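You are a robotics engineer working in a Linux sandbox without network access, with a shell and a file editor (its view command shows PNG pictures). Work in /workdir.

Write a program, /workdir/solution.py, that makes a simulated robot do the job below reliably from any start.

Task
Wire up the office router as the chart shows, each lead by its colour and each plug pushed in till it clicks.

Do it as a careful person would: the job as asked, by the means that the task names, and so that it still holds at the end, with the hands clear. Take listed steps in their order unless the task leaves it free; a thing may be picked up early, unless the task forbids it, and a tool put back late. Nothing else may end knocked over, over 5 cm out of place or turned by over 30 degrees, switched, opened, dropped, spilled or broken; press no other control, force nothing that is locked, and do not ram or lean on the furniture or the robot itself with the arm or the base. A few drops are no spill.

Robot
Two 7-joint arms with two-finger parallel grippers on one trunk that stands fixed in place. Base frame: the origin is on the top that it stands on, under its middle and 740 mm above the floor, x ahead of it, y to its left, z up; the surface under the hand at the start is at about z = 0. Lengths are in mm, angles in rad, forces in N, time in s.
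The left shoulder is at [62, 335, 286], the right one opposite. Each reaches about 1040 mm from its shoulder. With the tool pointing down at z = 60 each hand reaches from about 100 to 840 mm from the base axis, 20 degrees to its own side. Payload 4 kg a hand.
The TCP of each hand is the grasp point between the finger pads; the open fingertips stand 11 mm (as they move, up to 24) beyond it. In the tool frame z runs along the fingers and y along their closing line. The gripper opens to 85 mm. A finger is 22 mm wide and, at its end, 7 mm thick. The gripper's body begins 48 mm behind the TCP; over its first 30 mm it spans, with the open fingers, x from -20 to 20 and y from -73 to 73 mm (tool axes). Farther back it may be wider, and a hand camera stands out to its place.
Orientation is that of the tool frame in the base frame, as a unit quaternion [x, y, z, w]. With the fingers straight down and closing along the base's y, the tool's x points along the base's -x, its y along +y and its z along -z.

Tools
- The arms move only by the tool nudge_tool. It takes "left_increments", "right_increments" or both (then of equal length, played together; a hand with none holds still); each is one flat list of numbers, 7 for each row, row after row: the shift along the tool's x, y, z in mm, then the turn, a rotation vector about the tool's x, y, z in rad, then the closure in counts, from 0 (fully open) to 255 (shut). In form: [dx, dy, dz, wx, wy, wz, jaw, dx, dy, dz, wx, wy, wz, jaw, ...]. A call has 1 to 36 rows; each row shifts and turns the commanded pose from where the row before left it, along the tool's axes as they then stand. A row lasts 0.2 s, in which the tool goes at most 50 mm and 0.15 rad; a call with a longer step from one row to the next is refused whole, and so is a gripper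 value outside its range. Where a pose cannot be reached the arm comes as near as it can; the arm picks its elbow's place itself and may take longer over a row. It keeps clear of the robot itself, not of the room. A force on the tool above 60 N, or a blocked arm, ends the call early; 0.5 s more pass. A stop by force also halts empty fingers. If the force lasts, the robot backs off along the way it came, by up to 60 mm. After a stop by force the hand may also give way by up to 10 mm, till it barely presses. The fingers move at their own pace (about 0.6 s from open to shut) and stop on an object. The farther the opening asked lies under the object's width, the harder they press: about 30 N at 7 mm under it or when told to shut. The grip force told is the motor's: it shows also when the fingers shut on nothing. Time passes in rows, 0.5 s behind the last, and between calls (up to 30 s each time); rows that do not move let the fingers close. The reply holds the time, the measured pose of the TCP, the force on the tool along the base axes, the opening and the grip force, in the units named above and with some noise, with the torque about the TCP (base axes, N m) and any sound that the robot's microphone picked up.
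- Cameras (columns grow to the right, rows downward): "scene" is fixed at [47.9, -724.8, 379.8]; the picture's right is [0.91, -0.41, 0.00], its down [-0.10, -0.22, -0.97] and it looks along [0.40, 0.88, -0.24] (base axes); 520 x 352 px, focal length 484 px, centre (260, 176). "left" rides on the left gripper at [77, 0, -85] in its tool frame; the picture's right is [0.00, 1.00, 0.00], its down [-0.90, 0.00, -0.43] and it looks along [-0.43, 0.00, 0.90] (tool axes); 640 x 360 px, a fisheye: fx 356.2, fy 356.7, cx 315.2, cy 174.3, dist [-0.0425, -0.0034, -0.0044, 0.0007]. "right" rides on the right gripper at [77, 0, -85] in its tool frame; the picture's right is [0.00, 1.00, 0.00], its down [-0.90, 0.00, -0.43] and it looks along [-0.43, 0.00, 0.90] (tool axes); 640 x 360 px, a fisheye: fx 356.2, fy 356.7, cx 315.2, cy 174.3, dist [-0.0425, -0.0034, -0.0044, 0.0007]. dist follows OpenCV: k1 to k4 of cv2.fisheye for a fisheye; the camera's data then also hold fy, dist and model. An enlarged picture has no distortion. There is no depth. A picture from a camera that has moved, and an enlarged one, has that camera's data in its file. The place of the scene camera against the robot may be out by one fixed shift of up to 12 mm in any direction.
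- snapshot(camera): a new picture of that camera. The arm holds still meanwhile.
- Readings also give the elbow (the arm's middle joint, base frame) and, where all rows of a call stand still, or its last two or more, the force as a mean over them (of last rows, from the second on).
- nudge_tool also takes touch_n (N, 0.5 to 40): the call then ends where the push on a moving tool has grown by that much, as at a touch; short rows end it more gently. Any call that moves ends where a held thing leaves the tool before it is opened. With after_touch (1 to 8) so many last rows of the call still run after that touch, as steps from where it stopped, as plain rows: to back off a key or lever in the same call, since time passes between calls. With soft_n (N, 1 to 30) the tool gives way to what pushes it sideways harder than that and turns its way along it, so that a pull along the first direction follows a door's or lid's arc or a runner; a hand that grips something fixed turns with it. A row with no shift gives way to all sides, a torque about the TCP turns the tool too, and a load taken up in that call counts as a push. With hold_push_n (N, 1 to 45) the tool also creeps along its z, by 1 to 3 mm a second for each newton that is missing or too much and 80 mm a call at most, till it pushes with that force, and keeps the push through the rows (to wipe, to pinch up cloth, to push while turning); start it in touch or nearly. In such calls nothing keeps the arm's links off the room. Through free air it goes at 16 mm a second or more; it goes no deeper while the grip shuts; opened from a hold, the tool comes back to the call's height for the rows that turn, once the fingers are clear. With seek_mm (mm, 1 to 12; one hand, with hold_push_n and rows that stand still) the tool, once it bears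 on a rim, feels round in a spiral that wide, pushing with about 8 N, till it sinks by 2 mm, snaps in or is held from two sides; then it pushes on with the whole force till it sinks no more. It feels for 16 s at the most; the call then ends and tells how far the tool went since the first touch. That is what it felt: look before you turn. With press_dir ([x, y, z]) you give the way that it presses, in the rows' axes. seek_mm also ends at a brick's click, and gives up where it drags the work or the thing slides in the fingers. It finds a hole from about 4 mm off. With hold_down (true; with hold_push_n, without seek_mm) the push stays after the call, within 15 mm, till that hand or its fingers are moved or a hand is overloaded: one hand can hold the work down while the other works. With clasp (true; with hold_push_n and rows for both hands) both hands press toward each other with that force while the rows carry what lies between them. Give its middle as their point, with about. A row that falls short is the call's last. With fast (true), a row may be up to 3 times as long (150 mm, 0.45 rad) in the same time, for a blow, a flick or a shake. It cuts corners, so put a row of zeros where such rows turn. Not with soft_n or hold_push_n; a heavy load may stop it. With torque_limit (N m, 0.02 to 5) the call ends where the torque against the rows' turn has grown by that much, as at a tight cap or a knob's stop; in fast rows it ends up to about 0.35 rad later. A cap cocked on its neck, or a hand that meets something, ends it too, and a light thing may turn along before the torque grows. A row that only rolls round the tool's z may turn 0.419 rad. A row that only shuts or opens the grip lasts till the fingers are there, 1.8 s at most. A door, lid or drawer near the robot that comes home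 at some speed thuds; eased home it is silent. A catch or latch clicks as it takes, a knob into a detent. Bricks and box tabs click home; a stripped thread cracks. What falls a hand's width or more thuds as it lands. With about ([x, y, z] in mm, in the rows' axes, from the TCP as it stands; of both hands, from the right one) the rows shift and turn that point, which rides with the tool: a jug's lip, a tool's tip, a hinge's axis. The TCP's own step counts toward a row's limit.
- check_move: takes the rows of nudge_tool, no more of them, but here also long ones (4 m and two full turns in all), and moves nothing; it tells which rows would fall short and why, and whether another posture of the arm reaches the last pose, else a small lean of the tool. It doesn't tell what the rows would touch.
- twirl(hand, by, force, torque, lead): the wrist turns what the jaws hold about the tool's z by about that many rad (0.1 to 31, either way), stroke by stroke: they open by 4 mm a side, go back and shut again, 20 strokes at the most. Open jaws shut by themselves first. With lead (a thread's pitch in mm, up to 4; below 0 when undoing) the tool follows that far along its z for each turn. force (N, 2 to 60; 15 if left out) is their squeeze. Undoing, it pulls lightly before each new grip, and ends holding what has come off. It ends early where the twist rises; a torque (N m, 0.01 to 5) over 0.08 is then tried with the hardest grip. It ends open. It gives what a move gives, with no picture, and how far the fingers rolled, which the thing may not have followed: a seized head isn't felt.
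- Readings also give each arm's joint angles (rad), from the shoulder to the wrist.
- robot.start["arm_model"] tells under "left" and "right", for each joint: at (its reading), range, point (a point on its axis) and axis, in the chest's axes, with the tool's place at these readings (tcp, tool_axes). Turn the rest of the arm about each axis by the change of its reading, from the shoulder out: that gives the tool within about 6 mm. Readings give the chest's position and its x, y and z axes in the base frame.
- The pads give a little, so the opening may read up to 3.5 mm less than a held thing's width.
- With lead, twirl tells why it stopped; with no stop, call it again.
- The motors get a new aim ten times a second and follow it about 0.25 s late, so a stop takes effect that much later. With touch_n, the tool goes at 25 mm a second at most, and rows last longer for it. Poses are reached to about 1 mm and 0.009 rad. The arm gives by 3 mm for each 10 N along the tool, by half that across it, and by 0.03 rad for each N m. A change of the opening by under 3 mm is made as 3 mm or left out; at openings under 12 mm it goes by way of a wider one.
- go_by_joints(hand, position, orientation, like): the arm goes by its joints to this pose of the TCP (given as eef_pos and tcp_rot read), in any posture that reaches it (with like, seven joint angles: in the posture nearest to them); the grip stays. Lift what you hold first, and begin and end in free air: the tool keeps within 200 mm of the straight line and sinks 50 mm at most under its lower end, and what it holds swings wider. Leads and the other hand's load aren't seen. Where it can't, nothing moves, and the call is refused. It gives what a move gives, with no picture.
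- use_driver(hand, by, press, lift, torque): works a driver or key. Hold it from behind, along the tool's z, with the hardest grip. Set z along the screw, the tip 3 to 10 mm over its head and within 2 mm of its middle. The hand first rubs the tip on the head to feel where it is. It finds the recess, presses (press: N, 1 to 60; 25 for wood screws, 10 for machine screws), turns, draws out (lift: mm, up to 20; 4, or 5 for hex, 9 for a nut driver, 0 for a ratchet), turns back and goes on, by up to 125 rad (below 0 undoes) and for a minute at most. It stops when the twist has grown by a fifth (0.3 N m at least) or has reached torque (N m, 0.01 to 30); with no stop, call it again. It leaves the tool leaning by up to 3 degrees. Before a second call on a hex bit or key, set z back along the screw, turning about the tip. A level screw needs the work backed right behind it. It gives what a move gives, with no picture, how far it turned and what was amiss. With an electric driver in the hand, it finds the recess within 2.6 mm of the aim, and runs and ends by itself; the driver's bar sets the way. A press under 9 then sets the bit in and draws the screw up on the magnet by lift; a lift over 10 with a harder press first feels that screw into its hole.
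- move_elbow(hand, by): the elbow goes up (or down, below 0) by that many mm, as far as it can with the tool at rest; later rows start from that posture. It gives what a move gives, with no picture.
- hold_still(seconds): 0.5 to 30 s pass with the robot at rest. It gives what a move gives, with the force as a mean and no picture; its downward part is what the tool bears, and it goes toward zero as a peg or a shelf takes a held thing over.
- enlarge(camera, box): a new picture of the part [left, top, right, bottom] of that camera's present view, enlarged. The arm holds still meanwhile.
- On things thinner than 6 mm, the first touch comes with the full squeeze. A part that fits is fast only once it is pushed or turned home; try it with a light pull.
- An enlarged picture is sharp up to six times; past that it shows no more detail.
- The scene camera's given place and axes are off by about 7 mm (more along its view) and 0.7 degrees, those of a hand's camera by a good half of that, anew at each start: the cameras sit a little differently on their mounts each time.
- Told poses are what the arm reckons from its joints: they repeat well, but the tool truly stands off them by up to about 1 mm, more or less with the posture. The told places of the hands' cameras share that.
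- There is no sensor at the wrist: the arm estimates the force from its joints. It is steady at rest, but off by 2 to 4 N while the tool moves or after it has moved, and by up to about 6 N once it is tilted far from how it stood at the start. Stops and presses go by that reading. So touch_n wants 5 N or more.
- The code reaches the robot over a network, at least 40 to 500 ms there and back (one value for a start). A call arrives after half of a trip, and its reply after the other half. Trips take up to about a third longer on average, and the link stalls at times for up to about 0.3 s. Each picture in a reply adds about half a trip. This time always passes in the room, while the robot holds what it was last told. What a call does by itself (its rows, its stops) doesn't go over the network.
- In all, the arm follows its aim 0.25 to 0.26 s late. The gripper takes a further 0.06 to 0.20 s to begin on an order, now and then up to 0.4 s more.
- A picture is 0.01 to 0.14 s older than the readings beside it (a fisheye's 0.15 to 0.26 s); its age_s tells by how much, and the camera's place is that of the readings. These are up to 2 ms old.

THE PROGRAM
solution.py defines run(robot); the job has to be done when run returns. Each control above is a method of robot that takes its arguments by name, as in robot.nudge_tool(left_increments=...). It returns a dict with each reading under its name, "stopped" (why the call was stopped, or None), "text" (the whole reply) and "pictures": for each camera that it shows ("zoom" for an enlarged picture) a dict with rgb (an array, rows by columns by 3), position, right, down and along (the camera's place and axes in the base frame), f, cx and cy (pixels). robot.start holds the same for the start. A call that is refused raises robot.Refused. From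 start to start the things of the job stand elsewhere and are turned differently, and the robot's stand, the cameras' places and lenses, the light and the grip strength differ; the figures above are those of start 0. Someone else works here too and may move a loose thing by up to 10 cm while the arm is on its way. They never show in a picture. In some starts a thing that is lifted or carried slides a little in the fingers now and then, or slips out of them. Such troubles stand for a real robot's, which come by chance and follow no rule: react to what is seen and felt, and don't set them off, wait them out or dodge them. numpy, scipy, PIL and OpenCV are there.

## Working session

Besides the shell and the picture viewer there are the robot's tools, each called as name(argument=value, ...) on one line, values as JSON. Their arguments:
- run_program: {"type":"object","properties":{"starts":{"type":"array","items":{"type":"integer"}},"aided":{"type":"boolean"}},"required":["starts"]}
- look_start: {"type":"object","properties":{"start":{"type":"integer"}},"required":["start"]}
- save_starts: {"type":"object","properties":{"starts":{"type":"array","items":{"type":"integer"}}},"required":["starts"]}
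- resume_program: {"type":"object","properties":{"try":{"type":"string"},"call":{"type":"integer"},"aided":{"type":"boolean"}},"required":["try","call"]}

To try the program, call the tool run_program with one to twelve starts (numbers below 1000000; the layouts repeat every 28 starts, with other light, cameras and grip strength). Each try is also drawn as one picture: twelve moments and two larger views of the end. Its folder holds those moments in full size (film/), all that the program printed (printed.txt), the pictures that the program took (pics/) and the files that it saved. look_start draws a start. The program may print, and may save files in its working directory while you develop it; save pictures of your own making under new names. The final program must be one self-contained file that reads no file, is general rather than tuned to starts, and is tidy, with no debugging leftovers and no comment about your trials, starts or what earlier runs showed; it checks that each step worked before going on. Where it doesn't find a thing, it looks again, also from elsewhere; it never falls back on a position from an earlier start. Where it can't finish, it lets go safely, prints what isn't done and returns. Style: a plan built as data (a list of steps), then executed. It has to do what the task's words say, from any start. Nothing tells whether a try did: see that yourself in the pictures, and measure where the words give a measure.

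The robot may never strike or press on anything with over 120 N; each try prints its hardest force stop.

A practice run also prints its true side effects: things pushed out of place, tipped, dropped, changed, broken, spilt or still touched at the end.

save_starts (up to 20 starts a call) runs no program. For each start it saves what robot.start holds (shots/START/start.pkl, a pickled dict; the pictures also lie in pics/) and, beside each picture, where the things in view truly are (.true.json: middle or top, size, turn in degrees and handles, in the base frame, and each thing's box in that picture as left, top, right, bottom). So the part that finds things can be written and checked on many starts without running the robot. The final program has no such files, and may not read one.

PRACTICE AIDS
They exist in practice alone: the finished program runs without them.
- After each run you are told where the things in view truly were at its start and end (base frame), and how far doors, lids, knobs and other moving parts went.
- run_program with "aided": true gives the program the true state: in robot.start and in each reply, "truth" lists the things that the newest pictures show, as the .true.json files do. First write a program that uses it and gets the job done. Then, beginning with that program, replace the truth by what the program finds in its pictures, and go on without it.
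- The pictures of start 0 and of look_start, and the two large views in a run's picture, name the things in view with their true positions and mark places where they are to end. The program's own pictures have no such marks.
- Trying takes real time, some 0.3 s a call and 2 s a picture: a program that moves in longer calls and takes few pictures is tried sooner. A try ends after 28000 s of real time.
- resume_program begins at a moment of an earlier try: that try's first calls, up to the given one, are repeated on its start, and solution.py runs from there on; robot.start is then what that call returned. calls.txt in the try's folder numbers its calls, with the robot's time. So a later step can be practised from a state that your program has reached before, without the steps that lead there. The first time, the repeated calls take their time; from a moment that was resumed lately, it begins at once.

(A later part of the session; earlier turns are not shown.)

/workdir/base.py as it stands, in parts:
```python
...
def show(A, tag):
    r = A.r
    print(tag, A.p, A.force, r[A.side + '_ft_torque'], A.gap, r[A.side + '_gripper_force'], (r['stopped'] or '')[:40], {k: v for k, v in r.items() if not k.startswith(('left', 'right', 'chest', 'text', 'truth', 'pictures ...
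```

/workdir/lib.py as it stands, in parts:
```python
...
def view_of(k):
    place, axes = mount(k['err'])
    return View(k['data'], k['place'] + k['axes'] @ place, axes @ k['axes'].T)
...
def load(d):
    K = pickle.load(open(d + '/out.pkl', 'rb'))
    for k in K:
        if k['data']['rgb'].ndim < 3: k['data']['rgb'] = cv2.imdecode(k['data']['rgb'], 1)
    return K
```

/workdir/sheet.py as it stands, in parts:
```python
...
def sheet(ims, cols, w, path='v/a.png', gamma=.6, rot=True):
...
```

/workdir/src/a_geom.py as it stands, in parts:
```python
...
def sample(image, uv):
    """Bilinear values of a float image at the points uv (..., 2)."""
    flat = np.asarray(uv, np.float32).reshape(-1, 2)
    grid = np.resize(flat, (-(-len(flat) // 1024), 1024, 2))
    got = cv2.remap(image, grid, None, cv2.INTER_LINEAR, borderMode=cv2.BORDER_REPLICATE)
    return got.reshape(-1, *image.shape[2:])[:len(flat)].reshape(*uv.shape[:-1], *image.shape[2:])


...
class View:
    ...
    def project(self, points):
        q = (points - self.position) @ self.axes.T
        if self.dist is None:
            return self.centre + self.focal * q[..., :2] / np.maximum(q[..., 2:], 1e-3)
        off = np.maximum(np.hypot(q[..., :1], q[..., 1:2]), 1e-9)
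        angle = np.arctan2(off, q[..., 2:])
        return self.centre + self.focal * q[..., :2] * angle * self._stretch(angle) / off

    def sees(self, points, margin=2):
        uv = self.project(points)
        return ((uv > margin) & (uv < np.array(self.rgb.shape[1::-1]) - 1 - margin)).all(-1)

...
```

View /workdir/v/scene_24.png

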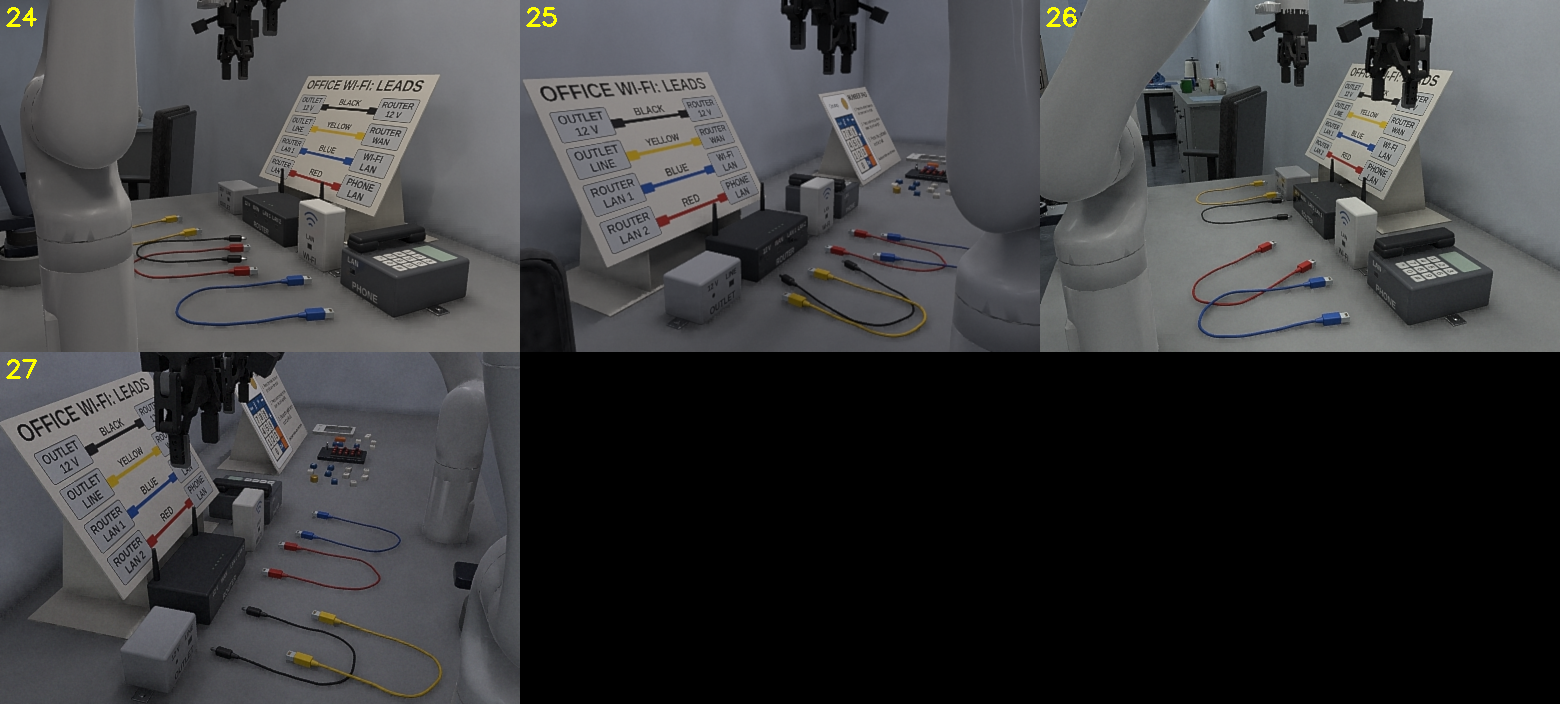

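run_program(starts=[1,2,3,5,8,14], aided=true)

```text
start 1: the program ran to its end; ended at 530 s after 476 calls; force stops 0; side effects: none; picture: runs/012_start1/film.png
truly, at the start (base frame, mm): black lead middle [259.0, 7.0, 3.0]; black plug middle [329.0, 114.0, 7.0], turned -59.0 degrees; black plug middle [386.0, 19.0, 7.0], turned -59.0 degrees; yellow lead middle [286.0, 271.0, 3.0]; yellow plug middle [414.0, 294.0, 7.0], turned -105.0 degrees; yellow plug middle [386.0, 188.0, 7.0], turned -105.0 degrees; blue lead middle [158.0, -173.0, 3.0]; blue plug middle [284.0, -142.0, 7.0], turned -102.0 degrees; blue plug middle [262.0, -250.0, 7.0], turned -102.0 degrees; red lead middle [277.0, -90.0, 5.0]; red plug middle [398.0, -40.0, 7.0], turned -96.0 degrees; red plug middle [386.0, -150.0, 7.0], turned -96.0 degrees; chart middle [670.0, 155.0, 170.0], turned -91.0 degrees
truly, at the end (base frame, mm): black lead middle [321.0, 152.0, 17.0]; black plug middle [431.0, 243.0, 36.0], turned -90.0 degrees; black plug middle [431.0, 88.0, 35.0], turned -90.0 degrees; yellow lead middle [320.0, 134.0, 19.0]; yellow plug middle [433.0, 197.0, 36.0], turned -90.0 degrees; yellow plug middle [433.0, 45.0, 36.0], turned -90.0 degrees; blue lead middle [327.0, -115.0, 20.0]; blue plug middle [433.0, -5.0, 36.0], turned -90.0 degrees; blue plug middle [433.0, -170.0, 36.0], turned -90.0 degrees; red lead middle [333.0, -158.0, 20.0]; red plug middle [433.0, -48.0, 36.0], turned -90.0 degrees; red plug middle [433.0, -290.0, 36.0], turned -90.0 degrees; volume knob middle [395.0, -556.0, 8.0], turned 0.0 degrees; divide keycap middle [338.0, -556.0, 6.0], turned -81.0 degrees; four keycap middle [416.0, -608.0, 6.0], turned -89.0 degrees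; times keycap middle [364.0, -608.0, 6.0], turned -100.0 degrees
Setback: the yellow plug slid in the fingers.

start 2: the program ran to its end; ended at 527 s after 432 calls; force stops 0; side effects: none; picture: runs/012_start2/film.png
truly, at the start (base frame, mm): black lead middle [259.0, 24.0, 3.0]; black plug middle [361.0, 101.0, 7.0], turned -83.0 degrees; black plug middle [383.0, -7.0, 7.0], turned -79.0 degrees; yellow lead middle [215.0, 241.0, 3.0]; yellow plug middle [344.0, 229.0, 7.0], turned -121.0 degrees; yellow plug middle [288.0, 134.0, 7.0], turned -121.0 degrees; blue lead middle [170.0, -142.0, 3.0]; blue plug middle [297.0, -114.0, 7.0], turned -103.0 degrees; blue plug middle [273.0, -221.0, 7.0], turned -103.0 degrees; red lead middle [233.0, 13.0, 4.0]; red plug middle [362.0, 41.0, 7.0], turned -101.0 degrees; red plug middle [334.0, -62.0, 7.0], turned -100.0 degrees; chart middle [672.0, 135.0, 170.0], turned -88.0 degrees
truly, at the end (base frame, mm): black lead middle [321.0, 154.0, 19.0]; black plug middle [431.0, 243.0, 36.0], turned -90.0 degrees; black plug middle [431.0, 88.0, 36.0], turned -90.0 degrees; yellow lead middle [321.0, 133.0, 17.0]; yellow plug middle [433.0, 197.0, 36.0], turned -90.0 degrees; yellow plug middle [433.0, 45.0, 36.0], turned -90.0 degrees; blue lead middle [320.0, -87.0, 17.0]; blue plug middle [433.0, -5.0, 36.0], turned -90.0 degrees; blue plug middle [433.0, -170.0, 36.0], turned -90.0 degrees; red lead middle [330.0, -169.0, 17.0]; red plug middle [433.0, -48.0, 36.0], turned -90.0 degrees; red plug middle [433.0, -290.0, 36.0], turned -90.0 degrees; volume knob middle [395.0, -556.0, 8.0], turned 0.0 degrees; chart middle [672.0, 135.0, 170.0], turned -88.0 degrees; divide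 keycap middle [338.0, -556.0, 6.0], turned -81.0 degrees; four keycap middle [416.0, -608.0, 6.0], turned -89.0 degrees

start 3: the program ran to its end; ended at 501 s after 413 calls; force stops 0; side effects: none; picture: runs/012_start3/film.png
truly, at the start (base frame, mm): black lead middle [253.0, 76.0, 3.0]; black plug middle [380.0, 95.0, 7.0], turned -107.0 degrees; black plug middle [347.0, -10.0, 7.0], turned -107.0 degrees; yellow lead middle [157.0, 51.0, 3.0]; yellow plug middle [241.0, 151.0, 7.0], turned -66.0 degrees; yellow plug middle [287.0, 51.0, 7.0], turned -65.0 degrees; blue lead middle [135.0, -158.0, 3.0]; blue plug middle [262.0, -133.0, 7.0], turned -104.0 degrees; blue plug middle [236.0, -240.0, 7.0], turned -104.0 degrees; red lead middle [274.0, -173.0, 3.0]; red plug middle [385.0, -105.0, 7.0], turned -84.0 degrees; red plug middle [397.0, -215.0, 7.0], turned -84.0 degrees; chart middle [655.0, 113.0, 170.0], turned -88.0 degrees
truly, at the end (base frame, mm): black lead middle [322.0, 150.0, 19.0]; black plug middle [431.0, 243.0, 36.0], turned -90.0 degrees; black plug middle [431.0, 88.0, 36.0], turned -90.0 degrees; yellow lead middle [321.0, 133.0, 17.0]; yellow plug middle [433.0, 197.0, 36.0], turned -90.0 degrees; yellow plug middle [433.0, 45.0, 36.0], turned -90.0 degrees; blue lead middle [320.0, -86.0, 18.0]; blue plug middle [433.0, -5.0, 36.0], turned -90.0 degrees; blue plug middle [433.0, -170.0, 36.0], turned -90.0 degrees; red lead middle [330.0, -169.0, 17.0]; red plug middle [433.0, -48.0, 36.0], turned -90.0 degrees; red plug middle [433.0, -290.0, 36.0], turned -90.0 degrees; chart middle [655.0, 113.0, 170.0], turned -88.0 degrees

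start 5: the program ran to its end; ended at 632 s after 534 calls; force stops 0; side effects: none; picture: runs/012_start5/film.png
truly, at the start (base frame, mm): black lead middle [252.0, 75.0, 4.0]; black plug middle [373.0, 108.0, 7.0], turned -101.0 degrees; black plug middle [359.0, 2.0, 7.0], turned -101.0 degrees; yellow lead middle [285.0, 45.0, 3.0]; yellow plug middle [354.0, 156.0, 7.0], turned -58.0 degrees; yellow plug middle [414.0, 63.0, 7.0], turned -57.0 degrees; blue lead middle [240.0, -153.0, 3.0]; blue plug middle [362.0, -114.0, 7.0], turned -99.0 degrees; blue plug middle [351.0, -224.0, 7.0], turned -97.0 degrees; red lead middle [221.0, -43.0, 5.0]; red plug middle [351.0, -52.0, 7.0], turned -120.0 degrees; red plug middle [296.0, -147.0, 7.0], turned -118.0 degrees; chart middle [662.0, 153.0, 170.0], turned -86.0 degrees
truly, at the end (base frame, mm): black lead middle [319.0, 167.0, 16.0]; black plug middle [431.0, 243.0, 35.0], turned -90.0 degrees; black plug middle [431.0, 88.0, 36.0], turned -90.0 degrees; yellow lead middle [320.0, 116.0, 16.0]; yellow plug middle [433.0, 197.0, 35.0], turned -90.0 degrees; yellow plug middle [433.0, 45.0, 36.0], turned -90.0 degrees; blue lead middle [325.0, -111.0, 11.0]; blue plug middle [433.0, -5.0, 36.0], turned -90.0 degrees; blue plug middle [414.0, -264.0, 7.0], turned -133.0 degrees; red lead middle [330.0, -166.0, 17.0]; red plug middle [433.0, -48.0, 36.0], turned -90.0 degrees; red plug middle [433.0, -290.0, 36.0], turned -90.0 degrees; volume knob middle [395.0, -556.0, 8.0], turned 0.0 degrees; divide keycap middle [338.0, -556.0, 6.0], turned -81.0 degrees; three keycap middle [286.0, -556.0, 6.0], turned -79.0 degrees; four keycap middle [416.0, -608.0, 6.0], turned -89.0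 degrees
Setback: the fingers met something over the blue plug.
Setback: the fingers met something over the blue plug.
Setback: the fingers met something over the blue plug.
Setback: the fingers met something over the blue plug.
Setback: the fingers met something over the blue plug.
Setback: the fingers met something over the blue plug.
Setback: the fingers met something over the blue plug.
Setback: the fingers met something over the blue plug.
Setback: the fingers met something over the blue plug.
Setback: the fingers met something over the blue plug.
Setback: the fingers met something over the blue plug.
Setback: the fingers met something over the blue plug.
Setback: the fingers met something over the blue plug.
Setback: the fingers met something over the blue plug.
Setback: the fingers met something over the blue plug.
Setback: the fingers met something over the blue plug.
Setback: the fingers met something over the blue plug.
Setback: the fingers met something over the blue plug.
Setback: the fingers met something over the blue plug.
Setback: the fingers met something over the blue plug.
Setback: the fingers met something over the blue plug.
Setback: the fingers met something over the blue plug.
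Setback: the fingers met something over the blue plug.
Setback: the fingers met something over the blue plug.
Setback: the fingers met something over the blue plug.
Setback: the fingers met something over the blue plug.
Setback: the fingers met something over the blue plug.
Not done: 1 of the blue lead's plugs.

start 8: the program ran to its end; ended at 973 s after 734 calls; force stops 0; side effects: none; picture: runs/012_start8/film.png
truly, at the start (base frame, mm): black lead middle [268.0, -72.0, 4.0]; black plug middle [383.0, -15.0, 7.0], turned -93.0 degrees; black plug middle [385.0, -125.0, 7.0], turned -89.0 degrees; yellow lead middle [281.0, 242.0, 3.0]; yellow plug middle [403.0, 284.0, 7.0], turned -96.0 degrees; yellow plug middle [391.0, 175.0, 7.0], turned -96.0 degrees; blue lead middle [197.0, -142.0, 3.0]; blue plug middle [309.0, -78.0, 7.0], turned -86.0 degrees; blue plug middle [319.0, -188.0, 7.0], turned -86.0 degrees; red lead middle [269.0, -108.0, 5.0]; red plug middle [385.0, -50.0, 7.0], turned -88.0 degrees; red plug middle [387.0, -160.0, 7.0], turned -88.0 degrees; chart middle [659.0, 86.0, 170.0], turned -90.0 degrees; volume knob middle [395.0, -556.0, 8.0], turned 0.0 degrees; divide keycap middle [338.0, -556.0, 6.0], turned -81.0 degrees; three keycap middle [286.0, -556.0, 6.0], turned -79.0 degrees
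truly, at the end (base frame, mm): black lead middle [322.0, 149.0, 17.0]; black plug middle [431.0, 243.0, 36.0], turned -90.0 degrees; black plug middle [431.0, 88.0, 36.0], turned -90.0 degrees; yellow lead middle [323.0, 132.0, 16.0]; yellow plug middle [433.0, 197.0, 36.0], turned -90.0 degrees; yellow plug middle [433.0, 45.0, 36.0], turned -90.0 degrees; blue lead middle [321.0, -87.0, 17.0]; blue plug middle [433.0, -5.0, 36.0], turned -90.0 degrees; blue plug middle [433.0, -170.0, 36.0], turned -90.0 degrees; red lead middle [333.0, -158.0, 20.0]; red plug middle [433.0, -48.0, 36.0], turned -90.0 degrees; red plug middle [433.0, -290.0, 36.0], turned -90.0 degrees
Setback: the yellow plug slid in the fingers.
Setback: the yellow plug slid in the fingers.
Setback: the black plug did not click.
Setback: the fingers hold more than the black plug, or hold it askew.
Setback: the fingers hold more than the black plug, or hold it askew.
Setback: the fingers hold more than the black plug, or hold it askew.
Setback: the fingers hold more than the black plug, or hold it askew.
Setback: the fingers hold more than the black plug, or hold it askew.
Setback: the fingers hold more than the black plug, or hold it askew.
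Setback: the fingers hold more than the red plug, or hold it askew.
Setback: the fingers hold more than the red plug, or hold it askew.
Setback: the fingers met something over the red plug.
Setback: the red plug did not click.
Setback: the right hand did not get where it was sent.
Not done: 1 of the red lead's plugs.

start 14: the program ran to its end; ended at 585 s after 526 calls; force stops 0; side effects: none; picture: runs/012_start14/film.png
truly, at the start (base frame, mm): black lead middle [301.0, 5.0, 3.0]; black plug middle [419.0, 54.0, 7.0], turned -93.0 degrees; black plug middle [414.0, -56.0, 7.0], turned -93.0 degrees; yellow lead middle [166.0, 165.0, 3.0]; yellow plug middle [293.0, 192.0, 7.0], turned -103.0 degrees; yellow plug middle [268.0, 84.0, 7.0], turned -103.0 degrees; blue lead middle [256.0, -77.0, 5.0]; blue plug middle [382.0, -104.0, 7.0], turned -127.0 degrees; blue plug middle [316.0, -193.0, 7.0], turned -126.0 degrees; red lead middle [193.0, -9.0, 5.0]; red plug middle [316.0, 31.0, 7.0], turned -97.0 degrees; red plug middle [303.0, -78.0, 7.0], turned -98.0 degrees; chart middle [673.0, 3.0, 170.0], turned -88.0 degrees; volume knob middle [395.0, -556.0, 8.0], turned 0.0 degrees
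truly, at the end (base frame, mm): black lead middle [321.0, 152.0, 19.0]; black plug middle [431.0, 243.0, 36.0], turned -90.0 degrees; black plug middle [431.0, 88.0, 36.0], turned -90.0 degrees; yellow lead middle [320.0, 134.0, 18.0]; yellow plug middle [433.0, 197.0, 36.0], turned -90.0 degrees; yellow plug middle [433.0, 45.0, 36.0], turned -90.0 degrees; blue lead middle [321.0, -85.0, 17.0]; blue plug middle [433.0, -5.0, 36.0], turned -90.0 degrees; blue plug middle [433.0, -170.0, 36.0], turned -90.0 degrees; red lead middle [330.0, -170.0, 19.0]; red plug middle [433.0, -48.0, 36.0], turned -90.0 degrees; red plug middle [433.0, -290.0, 36.0], turned -90.0 degrees; chart middle [673.0, 3.0, 170.0], turned -88.0 degrees
```

```bash
cd /workdir && python3 brief.py '012_start1' '012_start2' '012_start3' '012_start14' | grep -v '^press \[[a-z]*, .\] #[0-9]*$' | cut -c1-220; python3 brief.py 012_start5 | head -14 | cut -c1-220;  python3 brief.py 012_start8 | cut -c1-260
```

```text
== runs/012_start1
carry_out [(yellow0 [413.6 294.4 -14.7]->[381.8 316.6] stage 0.00), (right t24 r20)] #33 i(2.30,0.94)
carry_out [(black0 [330. 113.7 31.3]->[430.8 242.5] SEAT 0.00), (right t0 r0)] #50 i(0.07,1.00) i(0.07,1.00) t snap
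carry_out [(black1 [389. 20.1 -31.5]->[431.9 87.8] SEAT 0.00), (right t0 r0)] #81 i(1.73,0.99) i(1.73,1.00) snap
carry_out [(red1 [ 384.9 -150. -7.1]->[ 381.5 -228.7] stage 0.40), (right t0 r0)] #106 i(0.97,0.91)
carry_out #122 [(yellow0 [383.3 317.1 -1.6]->[381.8 296.6] stage 0.00), (left t0 r0)] i(2.30,0.98)
carry_out [(red0 [396.2 -39.3 12.5]->[432.4 -48.2] SEAT 0.00), (left t0 r0)] #141 i(1.30,0.89) i(1.30,0.88) snap
carry_out [(blue0 [ 281.2 -141.6 -12.9]->[ 382.3 -105.1] stage 0.00), (left t0 r0)] #170 i(0.97,0.96)
carry_out [(blue1 [ 261.2 -250.5 -31.7]->[ 432. -169.2] SEAT 0.00), (left t13 r0)] #187 i(0.30,0.95) i(0.63,0.94) snap
carry_out [(blue0 [ 381.1 -103.9 -20.6]->[432.5 -5.2] SEAT 0.01), (left t0 r0)] #212 i(-0.37,0.97) i(-0.37,0.96) t snap
carry_out [(yellow1 [383.4 188.4 -14. ]->[432.7 44.8] SEAT 0.03), (left t0 r0)] #241 i(1.30,0.95) i(-3.37,1.00) !! the yellow plug slid in the fingers t
carry_out [(yellow0 [389. 299.1 27.7]->[431.6 196.5] SEAT 0.01), (left t0 r0)] #260 i(0.97,0.97) i(0.63,0.97) snap
carry_out [(yellow1 [390.8 43.3 -27.1]->[432.7 44.8] SEAT 0.42), (left t0 r0)] #288 i(0.97,0.95) i(0.63,0.89) t snap
carry_out #317 [(red1 [ 376.5 -220.3 -49.7]->[ 431.8 -288.5] SEAT 0.05), (right t13 r0)] i(1.30,0.99) i(1.30,0.94) snap
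== runs/012_start2
carry_out [(red1 [333.2 -62.4 -10.2]->[ 381.8 -150.6] stage 0.00), (right t0 r0)] #33 i(0.30,0.97)
carry_out [(red0 [365.7 39.5 20.4]->[381.9 -68.8] stage 0.00), (right t0 r0)] #50 i(0.97,0.95)
carry_out [(yellow1 [286.8 134.3 -29.8]->[432.1 44.1] SEAT 0.00), (right t0 r0)] #67 i(-0.03,0.97) i(-0.37,0.69) t snap
carry_out [(yellow0 [348. 226.6 26.5]->[432.2 196.1] SEAT 0.00), (right t0 r0)] #95 i(0.30,0.98) i(0.30,0.95) snap
carry_out [(black0 [360.4 100.4 7.9]->[431.3 242.1] SEAT 0.01), (right t0 r0)] #123 i(0.73,1.00) i(0.73,1.00) snap
carry_out [(black1 [389. -9.5 -31.8]->[431.3 87.1] SEAT 0.02), (right t0 r0)] #148 i(1.40,1.00) i(1.07,0.57) t snap
carry_out #177 [(blue1 [ 271.9 -222.1 -12.8]->[ 381.7 -210.5] stage 0.00), (left t0 r0)] i(0.30,0.94)
carry_out [(blue0 [ 295.2 -112.9 -19. ]->[432. -5.9] SEAT 0.00), (left t0 r0)] #196 i(1.30,0.98) i(1.30,0.98) snap
carry_out #223 [(red1 [ 380.4 -151.4 -1.2]->[ 431.7 -290.6] SEAT 0.00), (right t13 r0)] i(-0.03,0.94) i(-0.03,0.96) t snap
carry_out [(red0 [387. -67.9 19.6]->[431.9 -48.9] SEAT 0.00), (right t0 r0)] #251 i(0.63,0.98) i(0.63,0.96) t snap
carry_out [(blue1 [ 382.5 -203.3 -39.5]->[ 431.6 -170.3] SEAT 0.00), (right t13 r0)] #281 i(0.63,1.00) i(0.63,0.95) snap
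== runs/012_start3
carry_out [(black0 [380.7 95.3 -17.8]->[381.4 82.3] stage 0.00), (right t0 r0)] #33 i(1.07,0.98)
carry_out [(yellow0 [240.1 152.1 25.4]->[431.9 196.4] SEAT 0.09), (right t0 r0)] #50 i(0.63,1.00) i(0.63,0.97) snap
carry_out [(black0 [379.5 82.6 -19.1]->[430.9 242.4] SEAT 0.00), (right t0 r0)] #79 i(1.73,0.98) i(1.40,1.00) t snap
carry_out [(black1 [350.5 -10.8 -40. ]->[431.1 87.4] SEAT 0.00), (right t0 r0)] #107 i(0.07,0.98) i(0.07,1.00) t snap
carry_out [(yellow1 [322.4 37. -69.5]->[432. 44.4] SEAT 0.00), (right t0 r0)] #136 i(0.97,0.89) i(0.63,0.97) t snap
carry_out [(red0 [ 384.3 -105.2 6.1]->[432.1 -48.6] SEAT 0.39), (right t0 r0)] #166 i(0.63,0.96) i(0.30,0.96) t snap
carry_out [(blue0 [ 265. -133.2 -16.6]->[432.1 -5.6] SEAT 0.11), (right t0 r0)] #193 i(0.97,0.98) i(0.97,0.97) t snap
carry_out [(red1 [ 398.3 -214.3 -9.2]->[ 432.6 -289.9] SEAT 0.00), (right t13 r0)] #219 i(-0.03,0.91) i(-0.03,0.92) t t snap
carry_out [(blue1 [ 241.2 -238.4 -75.2]->[ 432. -169.8] SEAT 0.00), (right t24 r0)] #255 i(-0.37,1.00) i(-0.70,1.00) t snap
== runs/012_start14
carry_out [(black0 [420.3 53.9 -3.3]->[381.7 122.7] stage 0.00), (right t0 r0)] #33 i(0.40,0.91)
carry_out [(yellow0 [292.7 191.6 -13. ]->[432.7 196.6] SEAT 0.00), (right t0 r0)] #50 i(0.97,0.97) i(0.63,0.97) t snap
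carry_out [(black0 [382.5 121.7 9.3]->[431.8 242.6] SEAT 0.00), (right t0 r0)] #79 i(1.73,0.98) i(1.73,0.81) t snap
carry_out [(black1 [406.6 -50.1 -40.3]->[381.9 127.6] stage 0.00), (right t13 r0)] #110 i(1.73,0.96)
carry_out [(black1 [385. 125.6 22.8]->[381.9 127.6] stage 0.00), (right t0 r0)] #127 i(-0.60,0.97) t
carry_out [(black1 [383.5 126.7 10. ]->[381.9 147.6] stage 0.00), (right t0 r0)] #144 i(0.07,0.98)
carry_out [(black1 [383.7 147.7 10.8]->[381.9 67.6] stage 0.04), (right t0 r0)] #161 i(0.40,0.97)
carry_out [(blue0 [ 381.5 -104.3 -39.8]->[432.9 -5.4] SEAT 0.00), (right t0 r0)] #178 i(-0.03,0.99) i(-0.03,0.97) t snap
carry_out [(red1 [303. -77.5 -14. ]->[ 382.1 -110. ] stage 0.00), (right t0 r0)] #205 i(1.30,0.99)
carry_out [(black1 [383. 66.5 -13. ]->[381.9 47.6] stage 0.00), (right t0 r0)] #222 i(2.07,0.98)
carry_out [(red0 [272.7 117.9 44.9]->[432.9 -48.4] SEAT 0.32), (right t0 r0)] #239 i(0.30,0.98) i(0.30,0.97) t snap
carry_out [(yellow1 [338.8 120.2 -26.3]->[382.8 144.6] stage 0.00), (right t0 r0)] #266 i(0.63,0.99)
carry_out [(black1 [384.2 45. -29.8]->[431.9 87.6] SEAT 0.08), (right t0 r0)] #283 i(1.07,0.92) i(1.07,0.99) t snap
carry_out [(red1 [ 380.1 -112.3 6.6]->[ 433. -289.7] SEAT 0.00), (right t13 r0)] #314 i(1.30,0.95) i(1.30,0.95) t snap
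carry_out [(yellow1 [382.5 144.7 0. ]->[432.8 44.6] SEAT 0.02), (right t0 r0)] #343 i(-0.70,0.94) i(-0.70,0.97) t snap
carry_out [(blue1 [ 315.5 -193.3 -40. ]->[ 432.8 -169.7] SEAT 0.01), (right t13 r0)] #373 i(0.97,1.00) i(1.30,0.97) t snap
== runs/012_start5
carry_out [(black0 [373.9 108.7 -11.2]->[432.7 242.1] SEAT 0.01), (right t0 r0)] #33 i(0.40,0.93) i(0.07,0.99) t snap
carry_out [(yellow1 [414. 62.2 33.8]->[382.9 64.4] stage 0.00), (right t13 r0)] #61 i(-1.03,1.00)
carry_out [(black1 [333.9 -17.6 -45. ]->[382.2 147.4] stage 1.66), (right t0 r0)] #78 i(0.73,0.89)
carry_out [(red0 [349.1 -50. -28.9]->[432.6 -48.7] SEAT 0.00), (right t0 r0)] #95 i(-0.03,1.00) i(-0.37,0.96) t snap
carry_out [(yellow1 [389.7 64.7 21.8]->[432.8 44.3] SEAT 0.00), (right t0 r0)] #125 i(-0.37,0.99) i(-0.70,0.91) snap
carry_out [(black1 [388.3 147.8 21.8]->[432. 87.3] SEAT 0.00), (right t0 r0)] #152 i(0.07,0.93) i(0.07,0.99) snap
carry_out [(blue0 [ 362.1 -113.5 -9.4]->[432.7 -5.7] SEAT 0.35), (right t0 r0)] #181 i(0.97,0.98) i(1.30,0.97) snap
carry_out [(red1 [ 304.3 -158. -48.4]->[ 432.8 -291.2] SEAT 0.01), (right t13 r0)] #209 i(0.30,1.00) i(0.30,0.97) t snap
carry_out [(yellow0 [302.8 253.3 57.2]->[433.3 196.1] SEAT 1.65), (right t0 r0)] #239 i(-2.37,0.99) i(-2.37,1.00) t snap
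carry_out [(blue1 [ 413.4 -263.5 -44.3]->[ 432.9 -170.7] SEAT 1.65), (right t13 r0)] #269 t !! the fingers met something over the blue plug
carry_out [(blue1 [ 413.3 -263. -44.4]->[ 432.9 -170.7] SEAT 1.65), (right t13 r0)] #279 t !! the fingers met something over the blue plug
carry_out [(blue1 [ 413.3 -263.2 -44.4]->[ 432.9 -170.7] SEAT 1.65), (right t13 r0)] #289 t !! the fingers met something over the blue plug
carry_out [(blue1 [ 413.2 -263. -44.4]->[ 432.9 -170.7] SEAT 1.65), (right t13 r0)] #299 t !! the fingers met something over the blue plug
== runs/012_start8
carry_out [(yellow1 [390.6 175.4 -5.5]->[432.3 44.8] SEAT 0.00), (right t0 r0)] #33 i(-1.03,0.95) i(-11.37,0.64) !! the yellow plug slid in the fingers
carry_out [(black0 [382.5 -14.9 -2.2]->[381.5 142.6] stage 0.16), (right t0 r0)] #53 i(1.07,0.95)
carry_out [(yellow1 [387.4 45.5 -15.2]->[432.3 44.8] SEAT 0.00), (right t0 r0)] #70 i(-0.37,0.90) i(-11.37,0.55) !! the yellow plug slid in the fingers
carry_out [(yellow1 [386.5 42.9 -11. ]->[432.3 44.8] SEAT 0.00), (right t0 r0)] #90 i(-0.37,0.87) i(-0.70,0.77) snap
carry_out [(black1 [ 384.5 -123.8 -19.4]->[431.3 87.8] SEAT 0.18), (right t0 r0)] #118 i(-0.93,0.97) i(-0.93,0.99) t snap
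carry_out [(red1 [ 384.1 -157.1 -26.3]->[ 432.8 -289.8] SEAT 0.00), (right t13 r0)] #148 i(0.97,0.98) i(0.97,0.93) snap
carry_out [(yellow0 [403.2 280.7 32.8]->[432.5 196.6] SEAT 0.00), (right t13 r0)] #172 i(-0.37,0.96) i(-0.70,0.86) t snap
carry_out [(red0 [407.6 11.6 15.4]->[ 382.8 -108.3] stage 1.66), (right t0 r0)] #200 i(-0.37,0.94)
press [black, 1] #216
carry_out #230 [(black0 [348. 107.2 53.6]->[431.6 242.6] SEAT 0.21), (left t0 r0)] i(3.07,0.93) i(3.07,0.98) !! the black plug did not click
carry_out [(blue0 [308.1 -77.7 2.7]->[432.5 -5.2] SEAT 0.14), (left t0 r0)] #267 i(2.63,0.97) i(2.63,0.98) snap
carry_out #295 [(black0 [382.2 226.7 25.7]->[381.7 302.6] stage 1.65), (right t13 r0)] i(2.07,0.44) !! the fingers hold more than the black plug, or hold it askew
carry_out [(black0 [382. 227.2 27. ]->[381.7 302.6] stage 1.65), (right t13 r0)] #310 i(1.73,0.38) !! the fingers hold more than the black plug, or hold it askew
carry_out [(black0 [381.7 228.1 27.6]->[381.7 302.6] stage 1.65), (right t13 r0)] #323 i(1.73,0.49) !! the fingers hold more than the black plug, or hold it askew
carry_out [(black0 [381. 228.7 28.5]->[381.7 302.6] stage 1.65), (right t13 r0)] #336 i(2.07,0.56) !! the fingers hold more than the black plug, or hold it askew
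carry_out [(black0 [380.6 229.7 28.8]->[381.7 302.6] stage 1.65), (right t13 r0)] #349 i(0.73,0.58) !! the fingers hold more than the black plug, or hold it askew
carry_out [(black0 [379.1 230.4 29.6]->[381.7 302.6] stage 1.65), (right t13 r0)] #362 i(1.40,0.59) !! the fingers hold more than the black plug, or hold it askew
carry_out [(black0 [378.7 231.3 30.5]->[381.7 302.6] stage 1.65), (right t13 r0)] #375 i(1.07,0.72) THUD
carry_out [(black0 [381.5 263.6 28.4]->[381.7 322.6] stage 0.00), (right t24 r0)] #392 i(-2.60,0.95) THUD
carry_out [(black0 [378.8 256.1 16.7]->[381.7 322.6] stage 0.01), (right t24 r0)] #409 i(2.73,0.98) THUD
carry_out #425 [(red0 [315.8 80.2 98.7]->[432.6 -48.2] SEAT 3.30), (left t0 r0)] i(-5.37,0.62) !! the fingers hold more than the red plug, or hold it askew
carry_out #439 [(black0 [380.2 260.7 20.5]->[381.7 322.6] stage 0.00), (right t24 r0)] i(1.73,0.98) THUD
carry_out [(blue1 [ 343. -178.3 -44. ]->[ 432.5 -169.7] SEAT 0.00), (right t13 r0)] #458 i(0.97,1.00) i(0.97,0.89) t snap
carry_out #487 [(red0 [295.9 58.2 97.2]->[432.6 -48.2] SEAT 1.92), (left t0 r0)] i(-6.03,0.82) !! the fingers hold more than the red plug, or hold it askew
carry_out [(black0 [392. 275.4 18.7]->[431.6 242.6] SEAT 0.00), (left t0 r0)] #502 i(4.07,0.83) i(4.07,0.97) snap
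carry_out [(red0 [295.4 40.4 93.7]->[432.6 -48.2] SEAT 0.40), (left t0 r0)] #531 t !! the fingers met something over the red plug
carry_out [(red0 [295.4 39.9 93.1]->[432.6 -48.2] SEAT 0.39), (left t0 r0)] #541 i(-1.03,0.90) i(-1.70,0.84) t t !! the red plug did not click
carry_out [(red0 [386.8 -57.4 36.7]->[432.6 -48.2] SEAT 0.04), (left t0 r0)] #585 i(0.97,0.99) i(0.97,0.93) snap
press [blue, 0] #606
press [black, 0] #622
press [red, 0] #638
press [yellow, 1] #655
press [red, 1] #670 REACH !! the right hand did not get where it was sent
press [yellow, 0] #674
press [black, 1] #688
press [blue, 1] #705
```

```bash
cd /workdir && cat lib.py sheet.py
```

```text
import pickle, glob, time, sys
import numpy as np
exec(''.join(open(f).read() for f in ['src/a_geom.py','src/b_dev.py','src/c_map.py','src/d_plan.py']))
np.set_printoptions(precision=1, suppress=True, linewidth=220)
def view_of(k):
    place, axes = mount(k['err'])
    return View(k['data'], k['place'] + k['axes'] @ place, axes @ k['axes'].T)
def truths(*ks):
    return list({tuple(t['centre']): (t['name'].split()[0], np.r_[t['centre'][:2], rad(t['yaw'] + 90)], t['centre'][2]) for k in ks for t in k['truth'] if 'plug' in t['name']}.values())
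def paint(F):
    m = F.maps
    im = np.dstack([m['red'] + m['yellow'] + .6 * m['black'], m['yellow'] + .3 * m['blue'] + .6 * m['black'], m['blue'] + .6 * m['black']])
    return (np.clip(im, 0, 1) * 255).astype(np.uint8).transpose(1, 0, 2).copy()
COLOURS = tuple(PLUGS)
def load(d):
    K = pickle.load(open(d + '/out.pkl', 'rb'))
    for k in K:
        if k['data']['rgb'].ndim < 3: k['data']['rgb'] = cv2.imdecode(k['data']['rgb'], 1)
    return K
import sys, pickle, cv2, numpy as np
def sheet(ims, cols, w, path='v/a.png', gamma=.6, rot=True):
    o = []
    for t, im in ims:
        im = (255*(im/255.)**gamma).astype(np.uint8)
        if rot: im = im[::-1, ::-1]
        h = int(im.shape[0]*w/im.shape[1]); im = cv2.resize(im, (w, h), interpolation=cv2.INTER_AREA)
        cv2.putText(im, str(t), (4, 18), 0, .6, (255, 0, 255), 2); o.append(im)
    rows = []
    for i in range(0, len(o), cols):
        r = o[i:i+cols]; H = max(x.shape[0] for x in r)
        r = [np.pad(x, ((0, H-x.shape[0]), (0, 0), (0, 0))) for x in r]; r += [r[0]*0]*(cols-len(r))
        rows.append(np.hstack(r))
    cv2.imwrite(path, np.vstack(rows)[:, :, ::-1])
```

```bash
cd /workdir && cat > show.py <<'EOF'
# show.py run  [s = surveys | list of picture numbers]
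from lib import *
from sheet import sheet
d = 'runs/' + sys.argv[1]; K = load(d)
def top(i):
    views = [view_of(K[i]), view_of(K[i + 1])]
    X, Y = np.meshgrid(np.arange(470, 130, -1.), np.arange(400, -400, -1.), indexing='ij')
    P = np.dstack([X, Y, np.full(X.shape, 10.)]); im = np.zeros(P.shape, np.float32)
    for v in views:
        s = v.sees(P); im[s] = sample(v.rgb, v.project(P))[s]
    return im
if sys.argv[2] == 's':
    idx = [i for i, k in enumerate(K) if k['tag'] == 'survey'][::2]
    a, b = (int(x) for x in sys.argv[3:5]) if len(sys.argv) > 3 else (0, 15)
    sheet([(i, top(i)) for i in idx[a:b]], 3, 520, rot=False)
else:
    ids = [int(x) for x in sys.argv[2:]]
    sheet([((i, K[i]['tag']), K[i]['data']['rgb']) for i in ids], min(5, len(ids)), 300 if len(ids) > 3 else 450)
EOF
python3 show.py 012_start5 s 0 12; cp v/a.png v/b.png; python3 show.py 012_start8 s 0 24
```

```text
(no output)
```

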